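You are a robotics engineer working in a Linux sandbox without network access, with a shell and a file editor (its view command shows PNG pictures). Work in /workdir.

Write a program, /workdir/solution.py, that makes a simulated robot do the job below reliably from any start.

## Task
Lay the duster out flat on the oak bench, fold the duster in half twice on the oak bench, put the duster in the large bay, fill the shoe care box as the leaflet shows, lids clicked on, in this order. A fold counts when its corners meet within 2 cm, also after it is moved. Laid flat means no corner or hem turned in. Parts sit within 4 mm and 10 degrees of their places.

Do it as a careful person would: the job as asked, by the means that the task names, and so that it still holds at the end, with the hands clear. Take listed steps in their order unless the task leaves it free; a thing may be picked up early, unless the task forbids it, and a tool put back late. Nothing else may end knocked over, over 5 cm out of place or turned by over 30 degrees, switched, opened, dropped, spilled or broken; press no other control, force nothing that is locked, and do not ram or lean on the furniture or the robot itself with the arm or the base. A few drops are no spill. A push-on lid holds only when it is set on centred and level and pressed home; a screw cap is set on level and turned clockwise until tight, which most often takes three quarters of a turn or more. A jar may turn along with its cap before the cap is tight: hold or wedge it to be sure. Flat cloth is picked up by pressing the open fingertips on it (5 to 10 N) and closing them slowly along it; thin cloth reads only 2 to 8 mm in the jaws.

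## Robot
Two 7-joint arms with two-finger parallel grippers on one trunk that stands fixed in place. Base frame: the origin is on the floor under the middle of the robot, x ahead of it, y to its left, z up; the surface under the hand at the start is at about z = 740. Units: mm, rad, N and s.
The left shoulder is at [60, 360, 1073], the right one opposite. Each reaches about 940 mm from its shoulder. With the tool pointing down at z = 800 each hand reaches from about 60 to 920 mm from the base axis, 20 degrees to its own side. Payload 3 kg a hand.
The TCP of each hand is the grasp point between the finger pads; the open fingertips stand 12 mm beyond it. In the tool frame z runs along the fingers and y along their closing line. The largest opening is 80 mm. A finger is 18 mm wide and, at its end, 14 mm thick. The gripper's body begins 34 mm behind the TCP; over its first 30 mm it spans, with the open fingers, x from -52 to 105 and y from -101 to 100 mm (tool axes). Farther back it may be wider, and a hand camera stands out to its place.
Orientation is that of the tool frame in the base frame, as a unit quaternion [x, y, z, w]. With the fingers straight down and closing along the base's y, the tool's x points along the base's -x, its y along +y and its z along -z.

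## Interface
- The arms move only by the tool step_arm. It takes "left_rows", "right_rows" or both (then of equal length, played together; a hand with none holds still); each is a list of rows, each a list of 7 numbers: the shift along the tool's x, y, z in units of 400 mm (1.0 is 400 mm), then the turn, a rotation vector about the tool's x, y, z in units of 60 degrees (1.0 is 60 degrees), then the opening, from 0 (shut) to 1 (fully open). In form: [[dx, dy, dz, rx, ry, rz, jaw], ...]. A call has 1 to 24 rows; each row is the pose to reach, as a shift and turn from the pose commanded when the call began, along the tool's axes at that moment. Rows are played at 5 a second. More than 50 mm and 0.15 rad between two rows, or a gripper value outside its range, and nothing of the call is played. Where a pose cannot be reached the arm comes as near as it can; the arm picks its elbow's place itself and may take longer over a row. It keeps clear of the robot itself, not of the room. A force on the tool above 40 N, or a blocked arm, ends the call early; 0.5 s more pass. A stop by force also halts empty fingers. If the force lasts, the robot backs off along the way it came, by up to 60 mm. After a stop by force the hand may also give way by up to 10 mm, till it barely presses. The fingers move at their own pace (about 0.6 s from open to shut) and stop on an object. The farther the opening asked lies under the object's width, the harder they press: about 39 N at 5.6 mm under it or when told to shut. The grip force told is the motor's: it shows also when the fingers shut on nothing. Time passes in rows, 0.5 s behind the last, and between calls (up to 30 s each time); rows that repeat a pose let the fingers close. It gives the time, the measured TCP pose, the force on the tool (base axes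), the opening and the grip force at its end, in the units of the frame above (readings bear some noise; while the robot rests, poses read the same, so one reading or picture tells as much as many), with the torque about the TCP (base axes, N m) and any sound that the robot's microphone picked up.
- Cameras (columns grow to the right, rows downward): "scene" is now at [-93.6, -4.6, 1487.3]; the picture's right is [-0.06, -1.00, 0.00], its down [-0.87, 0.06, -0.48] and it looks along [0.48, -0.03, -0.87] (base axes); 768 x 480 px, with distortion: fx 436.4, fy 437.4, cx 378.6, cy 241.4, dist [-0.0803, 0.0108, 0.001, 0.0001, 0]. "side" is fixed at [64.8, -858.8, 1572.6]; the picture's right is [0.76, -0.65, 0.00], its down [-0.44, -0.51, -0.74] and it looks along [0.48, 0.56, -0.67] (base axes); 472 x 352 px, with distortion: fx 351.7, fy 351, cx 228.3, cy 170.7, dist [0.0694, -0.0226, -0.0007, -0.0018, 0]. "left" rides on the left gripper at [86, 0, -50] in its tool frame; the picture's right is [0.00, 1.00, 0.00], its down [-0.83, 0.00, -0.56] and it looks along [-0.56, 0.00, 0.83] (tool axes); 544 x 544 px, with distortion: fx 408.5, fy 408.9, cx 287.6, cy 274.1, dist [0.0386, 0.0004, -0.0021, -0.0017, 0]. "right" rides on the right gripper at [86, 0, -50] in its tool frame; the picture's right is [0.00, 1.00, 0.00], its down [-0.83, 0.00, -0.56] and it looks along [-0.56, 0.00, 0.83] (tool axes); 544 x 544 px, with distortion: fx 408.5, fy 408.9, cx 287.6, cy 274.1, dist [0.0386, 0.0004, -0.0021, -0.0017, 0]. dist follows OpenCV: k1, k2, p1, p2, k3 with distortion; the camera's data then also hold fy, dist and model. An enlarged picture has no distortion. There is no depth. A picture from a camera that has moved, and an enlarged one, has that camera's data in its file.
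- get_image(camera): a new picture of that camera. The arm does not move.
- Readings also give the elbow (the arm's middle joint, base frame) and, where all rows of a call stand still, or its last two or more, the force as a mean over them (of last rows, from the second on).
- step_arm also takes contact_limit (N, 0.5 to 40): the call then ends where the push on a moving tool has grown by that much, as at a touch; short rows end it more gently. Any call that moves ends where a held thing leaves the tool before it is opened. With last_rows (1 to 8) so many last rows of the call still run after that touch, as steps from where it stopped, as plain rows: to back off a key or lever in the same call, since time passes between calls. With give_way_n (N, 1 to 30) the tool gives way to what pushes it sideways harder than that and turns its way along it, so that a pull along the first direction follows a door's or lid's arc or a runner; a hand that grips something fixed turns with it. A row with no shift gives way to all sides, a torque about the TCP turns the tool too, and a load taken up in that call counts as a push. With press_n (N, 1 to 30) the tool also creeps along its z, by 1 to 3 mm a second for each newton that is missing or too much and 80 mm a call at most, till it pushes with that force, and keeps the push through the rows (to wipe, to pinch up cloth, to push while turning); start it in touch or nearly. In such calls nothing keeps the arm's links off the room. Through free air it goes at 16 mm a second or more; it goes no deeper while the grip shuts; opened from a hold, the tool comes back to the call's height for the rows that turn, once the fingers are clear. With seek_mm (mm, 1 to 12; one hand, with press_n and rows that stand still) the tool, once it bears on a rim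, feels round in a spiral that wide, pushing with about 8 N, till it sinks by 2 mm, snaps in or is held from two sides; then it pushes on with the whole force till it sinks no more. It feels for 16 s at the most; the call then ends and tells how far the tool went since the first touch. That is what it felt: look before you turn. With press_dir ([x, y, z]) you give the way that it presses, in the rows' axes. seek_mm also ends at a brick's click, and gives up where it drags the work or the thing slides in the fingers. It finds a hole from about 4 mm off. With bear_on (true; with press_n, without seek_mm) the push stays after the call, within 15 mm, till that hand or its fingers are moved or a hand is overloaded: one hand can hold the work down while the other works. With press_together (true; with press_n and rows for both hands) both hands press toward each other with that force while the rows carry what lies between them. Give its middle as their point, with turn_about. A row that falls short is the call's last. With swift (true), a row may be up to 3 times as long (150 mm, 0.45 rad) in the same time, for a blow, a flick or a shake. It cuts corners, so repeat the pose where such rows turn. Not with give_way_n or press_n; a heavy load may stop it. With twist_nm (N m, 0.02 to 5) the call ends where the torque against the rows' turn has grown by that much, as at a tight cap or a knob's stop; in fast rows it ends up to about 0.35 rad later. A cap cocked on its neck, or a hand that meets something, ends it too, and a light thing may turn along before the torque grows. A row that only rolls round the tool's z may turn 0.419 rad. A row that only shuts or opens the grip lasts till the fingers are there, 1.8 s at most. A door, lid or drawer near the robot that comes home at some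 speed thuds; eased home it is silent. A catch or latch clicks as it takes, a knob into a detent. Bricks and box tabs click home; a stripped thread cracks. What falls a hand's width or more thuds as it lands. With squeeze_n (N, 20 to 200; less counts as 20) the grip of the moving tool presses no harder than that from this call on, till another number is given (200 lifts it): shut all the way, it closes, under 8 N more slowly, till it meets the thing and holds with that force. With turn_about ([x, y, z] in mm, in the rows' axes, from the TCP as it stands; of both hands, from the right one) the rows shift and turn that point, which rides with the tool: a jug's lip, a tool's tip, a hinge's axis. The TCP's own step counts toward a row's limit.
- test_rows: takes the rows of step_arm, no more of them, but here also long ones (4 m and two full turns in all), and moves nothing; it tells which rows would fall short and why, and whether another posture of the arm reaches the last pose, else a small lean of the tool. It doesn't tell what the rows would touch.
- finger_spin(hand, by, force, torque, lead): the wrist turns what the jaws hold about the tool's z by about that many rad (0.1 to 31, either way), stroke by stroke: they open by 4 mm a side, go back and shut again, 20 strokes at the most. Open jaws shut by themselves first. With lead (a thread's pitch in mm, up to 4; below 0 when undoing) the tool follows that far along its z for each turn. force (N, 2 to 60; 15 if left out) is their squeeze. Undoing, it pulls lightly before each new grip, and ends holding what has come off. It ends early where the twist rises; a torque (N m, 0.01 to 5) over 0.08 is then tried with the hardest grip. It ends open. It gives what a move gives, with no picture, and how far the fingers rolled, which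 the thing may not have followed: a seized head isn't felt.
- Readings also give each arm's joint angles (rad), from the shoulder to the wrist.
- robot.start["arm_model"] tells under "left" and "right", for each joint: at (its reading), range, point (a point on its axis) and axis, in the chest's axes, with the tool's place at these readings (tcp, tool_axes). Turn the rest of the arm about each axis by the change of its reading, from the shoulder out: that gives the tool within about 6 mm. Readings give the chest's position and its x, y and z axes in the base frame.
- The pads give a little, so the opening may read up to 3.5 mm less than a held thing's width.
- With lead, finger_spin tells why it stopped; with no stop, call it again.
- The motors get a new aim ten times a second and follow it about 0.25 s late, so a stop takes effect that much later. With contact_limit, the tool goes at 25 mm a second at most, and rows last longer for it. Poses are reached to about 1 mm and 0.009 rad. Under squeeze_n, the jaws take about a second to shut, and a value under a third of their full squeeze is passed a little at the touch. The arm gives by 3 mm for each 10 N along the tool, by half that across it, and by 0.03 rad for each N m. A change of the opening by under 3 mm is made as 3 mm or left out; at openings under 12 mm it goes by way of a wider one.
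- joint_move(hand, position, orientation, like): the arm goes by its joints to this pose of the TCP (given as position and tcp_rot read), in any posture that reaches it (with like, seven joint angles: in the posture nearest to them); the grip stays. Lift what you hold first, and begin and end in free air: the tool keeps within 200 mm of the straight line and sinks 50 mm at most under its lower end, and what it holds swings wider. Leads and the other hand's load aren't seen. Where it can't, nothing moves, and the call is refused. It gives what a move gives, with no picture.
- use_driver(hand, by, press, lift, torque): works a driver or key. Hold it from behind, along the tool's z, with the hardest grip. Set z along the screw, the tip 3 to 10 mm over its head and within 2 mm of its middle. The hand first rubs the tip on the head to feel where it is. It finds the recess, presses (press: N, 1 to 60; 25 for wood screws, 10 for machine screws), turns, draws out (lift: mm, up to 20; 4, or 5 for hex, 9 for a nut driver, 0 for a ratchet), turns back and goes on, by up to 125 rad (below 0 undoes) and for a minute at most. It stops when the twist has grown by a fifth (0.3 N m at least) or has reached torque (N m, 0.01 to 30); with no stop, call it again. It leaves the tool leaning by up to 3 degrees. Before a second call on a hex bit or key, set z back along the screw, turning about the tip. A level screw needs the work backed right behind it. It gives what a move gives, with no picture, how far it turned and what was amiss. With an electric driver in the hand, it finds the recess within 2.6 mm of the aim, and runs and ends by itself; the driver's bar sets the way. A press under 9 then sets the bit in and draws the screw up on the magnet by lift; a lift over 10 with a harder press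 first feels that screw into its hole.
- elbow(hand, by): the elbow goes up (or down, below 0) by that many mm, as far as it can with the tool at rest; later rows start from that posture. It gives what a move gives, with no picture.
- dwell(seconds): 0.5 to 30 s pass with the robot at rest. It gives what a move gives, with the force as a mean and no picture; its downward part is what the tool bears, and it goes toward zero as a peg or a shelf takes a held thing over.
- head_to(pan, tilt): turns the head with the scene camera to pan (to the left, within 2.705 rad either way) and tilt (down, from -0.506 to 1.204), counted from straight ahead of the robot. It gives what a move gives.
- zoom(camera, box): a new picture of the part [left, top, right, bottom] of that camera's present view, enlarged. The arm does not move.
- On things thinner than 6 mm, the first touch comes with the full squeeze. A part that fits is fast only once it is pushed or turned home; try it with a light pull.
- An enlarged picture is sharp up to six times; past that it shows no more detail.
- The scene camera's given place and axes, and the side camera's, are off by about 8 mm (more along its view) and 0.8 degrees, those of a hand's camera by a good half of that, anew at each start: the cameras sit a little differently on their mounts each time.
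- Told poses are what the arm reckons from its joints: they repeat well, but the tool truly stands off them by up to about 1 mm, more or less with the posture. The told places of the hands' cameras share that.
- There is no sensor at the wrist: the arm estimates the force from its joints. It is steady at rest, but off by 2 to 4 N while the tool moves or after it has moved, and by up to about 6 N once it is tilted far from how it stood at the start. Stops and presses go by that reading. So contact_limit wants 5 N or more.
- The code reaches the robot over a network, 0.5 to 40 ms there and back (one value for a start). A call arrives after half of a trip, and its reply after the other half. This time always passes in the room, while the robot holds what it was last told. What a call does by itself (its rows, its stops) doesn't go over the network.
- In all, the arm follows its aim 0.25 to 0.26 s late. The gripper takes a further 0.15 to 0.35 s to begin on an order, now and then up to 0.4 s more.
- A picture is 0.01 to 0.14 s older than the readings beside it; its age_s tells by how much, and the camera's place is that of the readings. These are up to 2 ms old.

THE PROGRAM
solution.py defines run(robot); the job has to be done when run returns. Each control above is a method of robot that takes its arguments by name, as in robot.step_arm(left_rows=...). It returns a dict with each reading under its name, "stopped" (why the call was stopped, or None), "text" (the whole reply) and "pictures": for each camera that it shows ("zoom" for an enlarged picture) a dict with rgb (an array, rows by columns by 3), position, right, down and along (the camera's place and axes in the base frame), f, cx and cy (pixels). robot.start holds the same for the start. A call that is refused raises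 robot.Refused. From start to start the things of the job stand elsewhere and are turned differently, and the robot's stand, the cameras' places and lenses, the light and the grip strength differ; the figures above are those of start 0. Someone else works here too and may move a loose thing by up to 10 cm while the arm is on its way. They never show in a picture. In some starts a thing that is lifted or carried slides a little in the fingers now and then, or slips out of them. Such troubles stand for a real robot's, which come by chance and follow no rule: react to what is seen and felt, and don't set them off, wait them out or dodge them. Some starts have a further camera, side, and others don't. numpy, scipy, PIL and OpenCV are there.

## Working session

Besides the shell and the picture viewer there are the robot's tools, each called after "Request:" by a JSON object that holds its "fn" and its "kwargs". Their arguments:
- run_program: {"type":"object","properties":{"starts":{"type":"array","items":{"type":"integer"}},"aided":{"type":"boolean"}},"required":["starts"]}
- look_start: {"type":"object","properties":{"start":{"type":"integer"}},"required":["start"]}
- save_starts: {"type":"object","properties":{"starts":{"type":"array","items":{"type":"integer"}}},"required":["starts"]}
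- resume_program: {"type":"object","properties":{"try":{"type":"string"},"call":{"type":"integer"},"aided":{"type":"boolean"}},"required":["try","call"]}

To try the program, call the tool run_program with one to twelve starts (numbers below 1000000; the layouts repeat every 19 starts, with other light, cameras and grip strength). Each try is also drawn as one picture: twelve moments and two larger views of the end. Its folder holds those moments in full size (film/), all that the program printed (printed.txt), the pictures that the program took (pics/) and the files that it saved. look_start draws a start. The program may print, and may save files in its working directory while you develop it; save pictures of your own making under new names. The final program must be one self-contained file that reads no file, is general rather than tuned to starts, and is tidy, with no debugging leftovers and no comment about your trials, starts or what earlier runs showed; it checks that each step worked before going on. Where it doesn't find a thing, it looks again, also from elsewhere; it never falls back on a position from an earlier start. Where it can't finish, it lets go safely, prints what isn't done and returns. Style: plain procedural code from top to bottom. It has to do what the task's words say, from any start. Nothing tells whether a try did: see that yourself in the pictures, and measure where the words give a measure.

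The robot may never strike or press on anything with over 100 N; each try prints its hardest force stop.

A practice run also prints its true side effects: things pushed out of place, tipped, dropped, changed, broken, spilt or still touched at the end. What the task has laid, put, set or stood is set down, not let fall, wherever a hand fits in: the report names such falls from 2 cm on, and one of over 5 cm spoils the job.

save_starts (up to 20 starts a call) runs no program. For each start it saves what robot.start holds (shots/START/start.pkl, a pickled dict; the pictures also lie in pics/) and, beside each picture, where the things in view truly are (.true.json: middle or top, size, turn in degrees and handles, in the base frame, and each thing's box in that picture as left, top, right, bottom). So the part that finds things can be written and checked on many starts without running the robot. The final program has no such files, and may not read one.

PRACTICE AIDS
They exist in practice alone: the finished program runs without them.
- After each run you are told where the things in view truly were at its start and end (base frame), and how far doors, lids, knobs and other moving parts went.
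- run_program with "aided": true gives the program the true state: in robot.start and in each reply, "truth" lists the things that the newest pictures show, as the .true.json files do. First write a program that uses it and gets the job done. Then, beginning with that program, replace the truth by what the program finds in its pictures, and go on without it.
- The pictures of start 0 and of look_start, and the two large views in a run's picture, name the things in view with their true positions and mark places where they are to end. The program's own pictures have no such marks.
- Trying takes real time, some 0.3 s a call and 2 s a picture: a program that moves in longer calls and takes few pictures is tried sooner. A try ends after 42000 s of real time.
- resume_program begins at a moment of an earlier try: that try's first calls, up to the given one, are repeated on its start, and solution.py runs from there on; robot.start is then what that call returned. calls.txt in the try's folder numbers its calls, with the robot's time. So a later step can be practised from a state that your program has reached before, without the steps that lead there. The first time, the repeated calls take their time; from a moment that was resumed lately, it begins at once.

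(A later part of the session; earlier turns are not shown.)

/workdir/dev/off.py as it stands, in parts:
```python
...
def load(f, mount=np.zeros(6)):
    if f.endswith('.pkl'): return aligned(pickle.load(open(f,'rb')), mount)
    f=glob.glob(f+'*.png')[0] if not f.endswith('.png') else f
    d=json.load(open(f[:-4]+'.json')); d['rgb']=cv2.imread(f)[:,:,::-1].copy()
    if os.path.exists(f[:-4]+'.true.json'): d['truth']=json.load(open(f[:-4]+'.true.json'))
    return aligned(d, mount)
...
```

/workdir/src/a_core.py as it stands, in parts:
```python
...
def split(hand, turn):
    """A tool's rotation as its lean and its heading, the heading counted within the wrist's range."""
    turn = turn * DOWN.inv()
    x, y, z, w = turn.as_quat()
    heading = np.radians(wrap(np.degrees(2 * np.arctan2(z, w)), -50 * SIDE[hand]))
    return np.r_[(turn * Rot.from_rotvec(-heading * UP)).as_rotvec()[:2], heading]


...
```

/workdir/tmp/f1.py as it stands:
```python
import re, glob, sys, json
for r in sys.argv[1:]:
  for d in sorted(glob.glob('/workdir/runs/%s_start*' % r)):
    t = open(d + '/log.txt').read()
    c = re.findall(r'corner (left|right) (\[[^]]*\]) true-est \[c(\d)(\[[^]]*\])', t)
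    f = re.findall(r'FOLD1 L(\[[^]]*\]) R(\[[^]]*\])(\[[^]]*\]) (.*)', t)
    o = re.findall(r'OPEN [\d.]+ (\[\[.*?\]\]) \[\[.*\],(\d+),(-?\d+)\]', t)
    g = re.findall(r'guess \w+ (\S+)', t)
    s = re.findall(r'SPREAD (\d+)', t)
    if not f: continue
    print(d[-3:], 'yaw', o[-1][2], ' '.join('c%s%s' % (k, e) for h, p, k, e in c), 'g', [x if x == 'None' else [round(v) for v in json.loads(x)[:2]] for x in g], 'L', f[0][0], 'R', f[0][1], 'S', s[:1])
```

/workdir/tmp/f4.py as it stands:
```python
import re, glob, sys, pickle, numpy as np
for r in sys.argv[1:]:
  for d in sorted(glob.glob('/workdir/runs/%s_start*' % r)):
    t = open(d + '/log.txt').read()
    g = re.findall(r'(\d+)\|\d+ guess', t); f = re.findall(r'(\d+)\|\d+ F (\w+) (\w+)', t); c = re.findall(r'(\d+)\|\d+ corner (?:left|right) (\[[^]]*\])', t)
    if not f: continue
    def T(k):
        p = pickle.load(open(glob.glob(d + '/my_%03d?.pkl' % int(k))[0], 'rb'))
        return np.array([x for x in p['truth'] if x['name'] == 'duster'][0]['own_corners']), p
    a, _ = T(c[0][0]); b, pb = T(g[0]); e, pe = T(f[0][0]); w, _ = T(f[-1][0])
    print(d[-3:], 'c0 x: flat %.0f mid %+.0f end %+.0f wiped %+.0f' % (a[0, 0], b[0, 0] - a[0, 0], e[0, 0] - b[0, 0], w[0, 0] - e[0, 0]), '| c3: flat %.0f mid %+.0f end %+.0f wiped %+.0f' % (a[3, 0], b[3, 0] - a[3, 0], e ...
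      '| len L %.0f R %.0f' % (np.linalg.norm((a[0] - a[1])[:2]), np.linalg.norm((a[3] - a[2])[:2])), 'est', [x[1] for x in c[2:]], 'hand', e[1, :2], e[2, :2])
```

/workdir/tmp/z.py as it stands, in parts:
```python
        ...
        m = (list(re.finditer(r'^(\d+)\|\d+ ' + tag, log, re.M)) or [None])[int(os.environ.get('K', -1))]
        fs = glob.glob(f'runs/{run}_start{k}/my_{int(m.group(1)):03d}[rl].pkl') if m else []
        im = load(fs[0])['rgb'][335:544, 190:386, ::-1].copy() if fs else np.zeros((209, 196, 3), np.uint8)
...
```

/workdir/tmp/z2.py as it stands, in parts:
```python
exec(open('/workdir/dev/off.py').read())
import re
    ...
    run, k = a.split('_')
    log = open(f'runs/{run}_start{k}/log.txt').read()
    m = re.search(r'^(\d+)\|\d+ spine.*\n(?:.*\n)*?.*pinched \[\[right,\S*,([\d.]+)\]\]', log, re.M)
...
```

```bash
cd /workdir; python3 tmp/f5.py 066 | head -12; for d in runs/066_start*; do echo "== ${d: -3} $(grep -E "PRINT|trouble|TEXT|survey|pinched \[\[right" $d/log.txt | sed 's/^[0-9]*|[0-9]* //' | cut -c1-170)"; done; tail -8 runs/066_start448/log.txt | cut -c1-250; cat runs/066_start440/log.txt | cut -c1-200
```

```text
437 L [2, 10, 12] R [-6, 7, 4] e 0.50 yaw 0 open ('3.1', '3.4') | bench 23 [[-19, -3], [-9, -5], [3, 2]] skew 0.0 | bay 22 [[3, 1], [-9, -2], [-2, 0]] 2.2
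438 L [1, 7, 12] R [-4, -1, 1] e 1.1 yaw 0 open ('3.2', '3.6') | bench 16 [[-12, -5], [-1, -4], [2, 2]] skew -1.5 | bay 8 [[12, 5], [-4, 0], [-1, -2]] 4.9
439 L [3, 6, 16] R [-3, -1, 1] e 2.2 yaw 0 open ('3.4', '4.8') | bench 13 [[-12, -4], [-2, -2], [-6, -1]] skew -0.5 | bay 39 [[-1, 0], [-33, -15], [-10, -2]] 2.2
441 L [9, -4, -16] R [8, -2, -13] e 3.8 yaw 1 open ('3.7', '4.4') | bench 30 [[1, 2], [18, 7], [0, -3]] skew -1.0 | bay 37 [[4, -7], [2, -6], [4, 4]] 2.0
442 L [-9, 2, 14] R [-10, 4, 1] e 3.4 yaw 1 open ('4.0', '4.0') | bench 30 [[-25, -8], [-2, -2], [3, 4]] skew -5.0 | bay 24 [[6, 0], [-14, -4], [-2, 1]] 2.3
443 L [3, 7, 12] R [-2, -1, 1] e 1.9 yaw 1 open ('3.9', '4.6') | bench 10 [[-4, 0], [1, 4], [4, 6]] skew -5.0 | bay 8 [[2, 0], [-2, -1], [-1, -1]] 3.9
444 L [-2, 6, 9] R [-6, 6, 4] e 0.88 yaw 0 open ('3.8', '3.8') | bench 15 [[-14, -6], [-2, -1], [-1, -1]] skew -2.0 | bay 27 [[2, 1], [-23, -8], [0, 3]] 9.8
446 L [-2, 8, 10] R [-8, 11, 5] e 2.5 yaw 0 open ('3.4', '4.5') | bench 22 [[-15, 6], [-17, -13], [-3, -7]] skew 13.0 | bay 25 [[2, -1], [-4, 1], [1, 4]] 2.1
449 L [1, 7, 12] R [-6, 3, 3] e 0.25 yaw 0 open ('3.7', '4.1') | bench 18 [[-10, 3], [-2, -13], [-2, -9]] skew 12.5 | bay 23 [[-1, -3], [-14, -3], [-1, 3]] 2.1
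452 L [3, 9, 13] R [-3, 6, 4] e 2.4 yaw 0 open ('4.2', '4.7') | bench 12 [[-7, -1], [-1, 2], [4, 4]] skew -3.5 | bay 22 [[7, 2], [-17, -8], [-2, 1]] 3.6
rows 1 Lx Ly Rx Ry; cols Tx Ty Bx By 2x 2y
[[-7.91 -5.56 10.07  9.65  4.33  6.54]
== 437 pinched [[right,[469.8,-118.2,754.1],2.5]]
  TEXT stopped in row 1 (right hand): the force on the tool passed its limit at 40 N (the readings are from after the stop); the commanded pose is now the measured one
  TEXT stopped in row 1 (right hand): the held thing left the tool; the commanded pose is now the measured one
pinched [[right,[500.2,-255.1,755.1],2.2]]
== 438 pinched [[right,[539.4,-221.5,754.0],2.5]]
pinched [[right,[521.8,-331.4,760.7],4.9]]
== 439 pinched [[right,[552.3,-19.3,753.8],2.4]]
pinched [[right,[643.6,-102.5,755.0],2.2]]
== 440 survey the leaflet is not in sight
survey the leaflet is not in sight
survey the leaflet is not in sight
PRINT Stopped the leaflet is not in sight
== 441 pinched [[right,[433.6,-70.3,753.9],2.2]]
pinched [[right,[481.8,-104.0,754.1],2.0]]
pinched [[right,[472.8,-87.9,754.1],2.2]]
pinched [[right,[558.2,-192.9,755.2],2.0]]
PRINT Stopped the duster does not lie inside the bay
== 442 pinched [[right,[503.2,-21.7,754.1],2.3]]
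  TEXT the right forearm leant on something, up to 5 N
  TEXT the left forearm leant on something, up to 7 N
pinched [[right,[558.4,-140.9,755.6],2.3]]
== 443 pinched [[right,[420.2,-76.5,753.9],2.3]]
pinched [[right,[538.2,-169.8,756.0],3.9]]
== 444 pinched [[right,[437.8,-123.8,753.6],2.4]]
pinched [[right,[541.0,-166.4,754.9],9.8]]
== 446 pinched [[right,[490.0,-22.0,753.6],2.4]]
  TEXT stopped in row 1 (left hand): the held thing left the tool; the commanded pose is now the measured one
pinched [[right,[608.1,-117.4,755.1],2.1]]
== 448 pinched [[right,[439.2,-173.4,753.9],2.4]]
PRINT Stopped the leaflet is not in sight
== 449   TEXT stopped in row 4 (right hand): the force on the tool passed its limit at 40 N (the readings are from after the stop); the commanded pose is now the measured one
pinched [[right,[437.7,-224.2,753.3],0.00]]
  TEXT stopped in row 4 (right hand): the force on the tool passed its limit at 40 N (the readings are from after the stop); the commanded pose is now the measured one
pinched [[right,[432.8,-223.1,753.5],1.6]]
  TEXT right hand out of reach, approached as far as the arm can: row 1 (row 1: joint 2, 4 at its end (1 is at the shoulder); short by 31.0 mm and 0.0 rad)
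  TEXT right hand out of reach, approached as far as the arm can: row 1 (row 1: the arm would meet the other arm; short by 23.0 mm and 0.0 rad)
  TEXT right hand out of reach, approached as far as the arm can: row 4 (row 4: the arm would meet the robot's body; short by 0.0 mm and 0.0 rad)
  TEXT left hand out of reach, approached as far as the arm can: row 6 (row 6: the arm would meet the other arm; short by 16.0 mm and 0.017 rad)
  TEXT left hand out of reach, approached as far as the arm can: row 1 (row 1: the arm would meet the other arm; short by 10.0 mm and 0.017 rad)
  TEXT left hand out of reach, approached as far as the arm can: row 1 (row 1: the arm would meet the other arm; short by 12.0 mm and 0.0 rad)
pinched [[right,[526.3,-307.9,754.1],2.1]]
== 452 pinched [[right,[614.6,-70.5,753.9],2.3]]
pinched [[right,[661.9,-97.3,755.4],3.6]]
28|35 found [533.4,-381.3,740.0,-27.4] [black,brown,cream] [black,cream] {('tin', 'black'): [476.9, 167.5, 765.9, 0.0], ('tin', 'brown'): [469.5, 317.4, 765.8, 0.0], ('tin', 'cream'): [473.1, 242.4, 765.9, 0.0], ('lid', 'brown'): [561.7, 171.6, 755.1
32|48 corner tip [1.6,144.0,124.6,-173.8] [1.9,132.6] [502.2,-176.2,758.9] true-est [c0[2,-1,-2]]
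35|52 pinched [[left,[492.7,-169.9,756.2],1.8]]
41|59 corner tip [0.12,105.3,55.8,154.1] [2.1,105.7] [437.2,-192.3,744.1] true-est [c3[1,1,-3]]
44|63 pinched [[right,[439.2,-173.4,753.9],2.4]]
47|70 span 259.1
56|86 PRINT Stopped the leaflet is not in sight
56|86 END real 588.0
0|0 clock 70854.1
5|3 spot tin [72,69,68]
5|3 spot lid [77,76,76]
5|3 box [603.2,-355.7,740.0,-15.0] 0.57
23|21 mount [-1.5,1.1,6.0] [1.2,-3.6,2.0] 32 err 17.6
23|21 mount [-1.4,0.81,6.1] [0.60,-4.3,3.1] 31 err 10.2
23|21 mount [-1.4,0.86,6.2] [0.74,-4.1,2.9] 31 err 10.1
23|21 mount [0.38,3.4,9.7] [3.2,3.9,4.7] 25 err 22.5
23|21 mount [-0.33,2.8,9.7] [2.3,6.1,2.3] 25 err 10.7
23|21 mount [-0.39,2.8,9.9] [2.4,6.2,2.2] 25 err 10.5
25|35 untwisted left [-0.02,-0.27,-0.02,2.3,-0.01,1.1,-0.04]
25|35 mount [-0.13,-10.7,-8.8] [2.7,1.9,-0.22] 11 err 1.9
26|35 survey the leaflet is not in sight
31|38 spot tin [73,71,70]
31|38 spot lid [75,75,75]
31|38 box [604.1,-355.7,740.0,-14.9] 0.56
49|56 mount [-1.7,1.4,6.1] [1.6,-3.0,0.69] 32 err 22.0
49|56 mount [-1.9,1.2,5.6] [0.88,-2.6,0.53] 31 err 12.5
49|56 mount [-1.9,1.2,5.8] [1.1,-2.6,0.54] 31 err 11.8
49|56 mount [0.83,2.7,9.4] [1.9,2.9,5.1] 25 err 23.2
49|56 mount [-0.03,2.7,9.2] [1.6,4.9,3.4] 25 err 15.0
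49|56 mount [-0.06,2.6,9.2] [1.5,5.0,3.5] 25 err 14.9
51|69 untwisted left [-0.01,-0.27,-0.03,2.3,-0.01,1.1,-0.04]
52|71 untwisted right [-0.03,-0.27,-0.01,2.3,-0.00,1.1,-0.04]
52|71 mount [0.89,-5.3,-9.0] [5.5,1.5,-0.39] 11 err 1.9
53|71 survey the leaflet is not in sight
58|74 spot tin [73,70,69]
58|74 spot lid [76,76,76]
58|74 box [602.1,-355.4,740.0,-14.9] 0.56
76|89 mount [-2.9,1.6,7.2] [2.7,0.36,-1.8] 31 err 18.6
76|89 mount [-2.9,1.0,6.2] [1.1,0.42,-1.7] 31 err 14.2
76|89 mount [-2.9,1.1,6.4] [1.3,0.32,-1.4] 31 err 13.2
76|89 mount [0.75,3.1,10.0] [3.0,2.9,4.6] 25 err 18.5
76|89 mount [-0.32,3.0,10.1] [3.0,5.4,3.6] 25 err 10.3
76|89 mount [-0.35,2.9,10.2] [3.0,5.5,3.5] 25 err 9.6
78|103 untwisted left [0.02,-0.27,-0.07,2.3,-0.02,1.1,-0.02]
79|104 untwisted right [-0.02,-0.27,-0.02,2.3,-0.00,1.1,-0.04]
79|104 mount [1.4,-10.1,-9.2] [3.2,0.96,-0.42] 11 err 1.7
80|104 survey the leaflet is not in sight
80|104 PRINT Stopped the leaflet is not in sight
80|104 END real 440.7
```

```bash
cd /workdir; python3 tmp/f1.py 066; python3 tmp/f4.py 066 | cut -c1-110; grep -h " F " runs/066_start*/log.txt | awk '{printf "%s %s %s; ", $4,$6,$8; if (NR%2==0) print ""}'; cat tmp/f3.py
```

```text
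437 yaw 0 c1[2,-3,-1] c2[2,-3,5] c0[1,-6,-1] c3[-1,4,-1] g [[-6, -4], [-1, -4]] L [-9,1,12] R [-7,-5,4] S ['23']
438 yaw 1 c1[2,0,-1] c2[3,-3,7] c0[0,-1,-1] c3[0,-3,-1] g [[-5, 6], [12, -2]] L [-6,1,12] R [1,-4,1] S ['16']
439 yaw 2 c1[6,-2,-1] c2[0,-3,6] c0[4,-5,-1] c3[-2,-2,-1] g [[0, 0], [1, -3]] L [-7,3,16] R [2,-2,1] S ['13']
441 yaw 0 c3[4,-1,-1] c0[3,1,-1] c2[-9,6,16] c1[0,5,-1] g [[-7, 7], [0, 0]] L [4,9,-16] R [3,7,-13] S ['30']
442 yaw 1 c1[4,-2,-1] c2[1,-2,7] c0[3,-3,1] c3[-3,-1,-1] g [[-1, 2], [-4, -4]] L [-2,-8,14] R [-4,-9,1] S ['30']
443 yaw 0 c1[0,-2,-1] c2[2,-1,6] c0[0,-3,-1] c3[0,0,-1] g [[0, 4], [4, -2]] L [-7,3,12] R [0,-2,1] S ['10']
444 yaw -1 c1[2,-2,-1] c2[1,-4,5] c0[0,-2,4] c3[1,1,-1] g [[2, 2], [-1, -4]] L [-7,-2,9] R [-6,-6,3] S ['15']
446 yaw -1 c1[5,-2,-1] c2[0,-4,5] c0[3,-1,-1] c3[-2,3,-1] g [[-2, -1], [-7, -6]] L [-9,-3,10] R [-10,-7,5] S ['22']
449 yaw -4 c1[1,-2,-1] c2[3,-4,6] c0[-1,-1,-1] c3[1,2,-1] g [[-4, 1], [-3, -6]] L [-7,1,12] R [-4,-6,3] S ['18']
452 yaw -1 c1[1,-4,-1] c2[1,-1,5] c0[0,-5,-1] c3[-1,2,-1] g [[-4, -5], [-11, -13]] L [-9,4,13] R [-6,-2,4] S ['12']
437 c0 x: flat 580 mid -12 end +6 wiped +0 | c3: flat 577 mid -15 end -4 wiped +0 | len L 289 R 293 est ['[567
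438 c0 x: flat 678 mid -14 end +6 wiped +0 | c3: flat 680 mid -26 end -2 wiped +0 | len L 291 R 291 est ['[664
439 c0 x: flat 672 mid -17 end +3 wiped +0 | c3: flat 675 mid -14 end +0 wiped +0 | len L 292 R 290 est ['[650
441 c0 x: flat 333 mid +200 end +45 wiped +0 | c3: flat 338 mid +198 end +51 wiped +0 | len L 290 R 278 est ['
442 c0 x: flat 622 mid -17 end +2 wiped +1 | c3: flat 621 mid -14 end +3 wiped +0 | len L 291 R 290 est ['[602
443 c0 x: flat 578 mid -17 end +5 wiped +0 | c3: flat 577 mid -20 end +0 wiped +0 | len L 290 R 292 est ['[561
444 c0 x: flat 581 mid -16 end +2 wiped +0 | c3: flat 576 mid -15 end +1 wiped +0 | len L 291 R 293 est ['[564
446 c0 x: flat 632 mid -15 end +4 wiped +0 | c3: flat 623 mid -12 end +0 wiped +0 | len L 291 R 293 est ['[613
449 c0 x: flat 585 mid -15 end +4 wiped +0 | c3: flat 567 mid -14 end +2 wiped +0 | len L 291 R 294 est ['[570
452 c0 x: flat 709 mid -14 end +6 wiped +0 | c3: flat 702 mid -6 end -6 wiped +0 | len L 291 R 291 est ['[695.
left [0,12,8] [35,9,1]; right [-1,-12,22] [23,-9,1]; 
left [0,14,9] [34,9,1]; right [0,-13,24] [25,-16,1]; 
left [-1,13,9] [35,8,2]; right [0,-8,32] [27,-11,1]; 
left [20,-271,1] [-10,-279,7]; right [31,286,6] [7,282,9]; 
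left [0,11,8] [32,9,4]; right [0,-10,26] [29,-8,1]; 
left [0,12,8] [34,9,1]; right [0,-9,25] [28,-11,1]; 
left [0,10,8] [31,11,7]; right [-1,-16,9] [29,-4,1]; 
left [0,11,8] [36,12,1]; right [0,-18,19] [27,-9,1]; 
left [1,12,8] [32,10,1]; right [-1,-15,28] [30,-10,1]; 
left [0,11,9] [34,8,1]; right [0,-11,22] [22,-12,1]; 
import sys, re, glob, pickle, numpy as np, cv2
sys.path.insert(0, 'dev')
from off import *
out = []
for a in sys.argv[1:]:
    d = glob.glob('runs/06[3-9]_start' + a)[0]
    t = open(d + '/log.txt').read()
    n = re.findall(r'(\d+)\|\d+ FOLD1', t)[0]
    k = pickle.load(open(glob.glob(d + '/my_%03ds.pkl' % int(n))[0], 'rb'))
    c = np.array([x for x in k['truth'] if x['name'] == 'duster'][0]['own_corners'], float)
    m = c.mean(0)
    pts = plane(m[0] - 175, m[0] + 35, m[1] - 175, m[1] + 175, 743, 0.6)
    uv = project(k, pts).astype(np.float32)
    im = cv2.remap(k['rgb'], uv[..., 0], uv[..., 1], cv2.INTER_CUBIC)
    im = np.ascontiguousarray(im)
    cv2.putText(im, a, (5, 20), 0, 0.7, (0, 0, 0), 2)
    out.append(cv2.resize(im, (out[0].shape[1], out[0].shape[0])) if out else im)
rows = [np.hstack(out[i:i + 2]) for i in range(0, len(out), 2)]
cv2.imwrite('tmp/m.png', np.vstack(rows)[..., ::-1])
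```

```bash
cd /workdir; cat > tmp/z3.py <<'E'
exec(open('/workdir/dev/off.py').read())
import re
ims = []
tags = sys.argv[1].split(',')
for a in sys.argv[2:]:
    run, k = a.split('_')
    log = open(f'runs/{run}_start{k}/log.txt').read()
    for tag in tags:
        m = re.search(r'^(\d+)\|\d+ F ' + tag.replace('_', ' '), log, re.M)
        im = load(glob.glob(f'runs/{run}_start{k}/my_{int(m.group(1)):03d}[rl].pkl')[0])['rgb'][244:544, 90:490, ::-1].copy()
        im = (255 * (im / 255.0) ** 0.7).astype(np.uint8)
        cv2.putText(im, k + ' ' + tag, (3, 14), 0, 0.5, (255, 255, 0), 1, cv2.LINE_AA); ims.append(im)
n = int(os.environ.get('C', 3))
cv2.imwrite('tmp/m.png', np.vstack([np.hstack(ims[i:i + n]) for i in range(0, len(ims), n)]))
E
python3 tmp/z3.py arc_right,open_right,wiped_right 065_421 065_424 065_422; cp tmp/m.png tmp/m2.png; python3 tmp/f3.py 437 446 452 443
```

```text
(no output)
```

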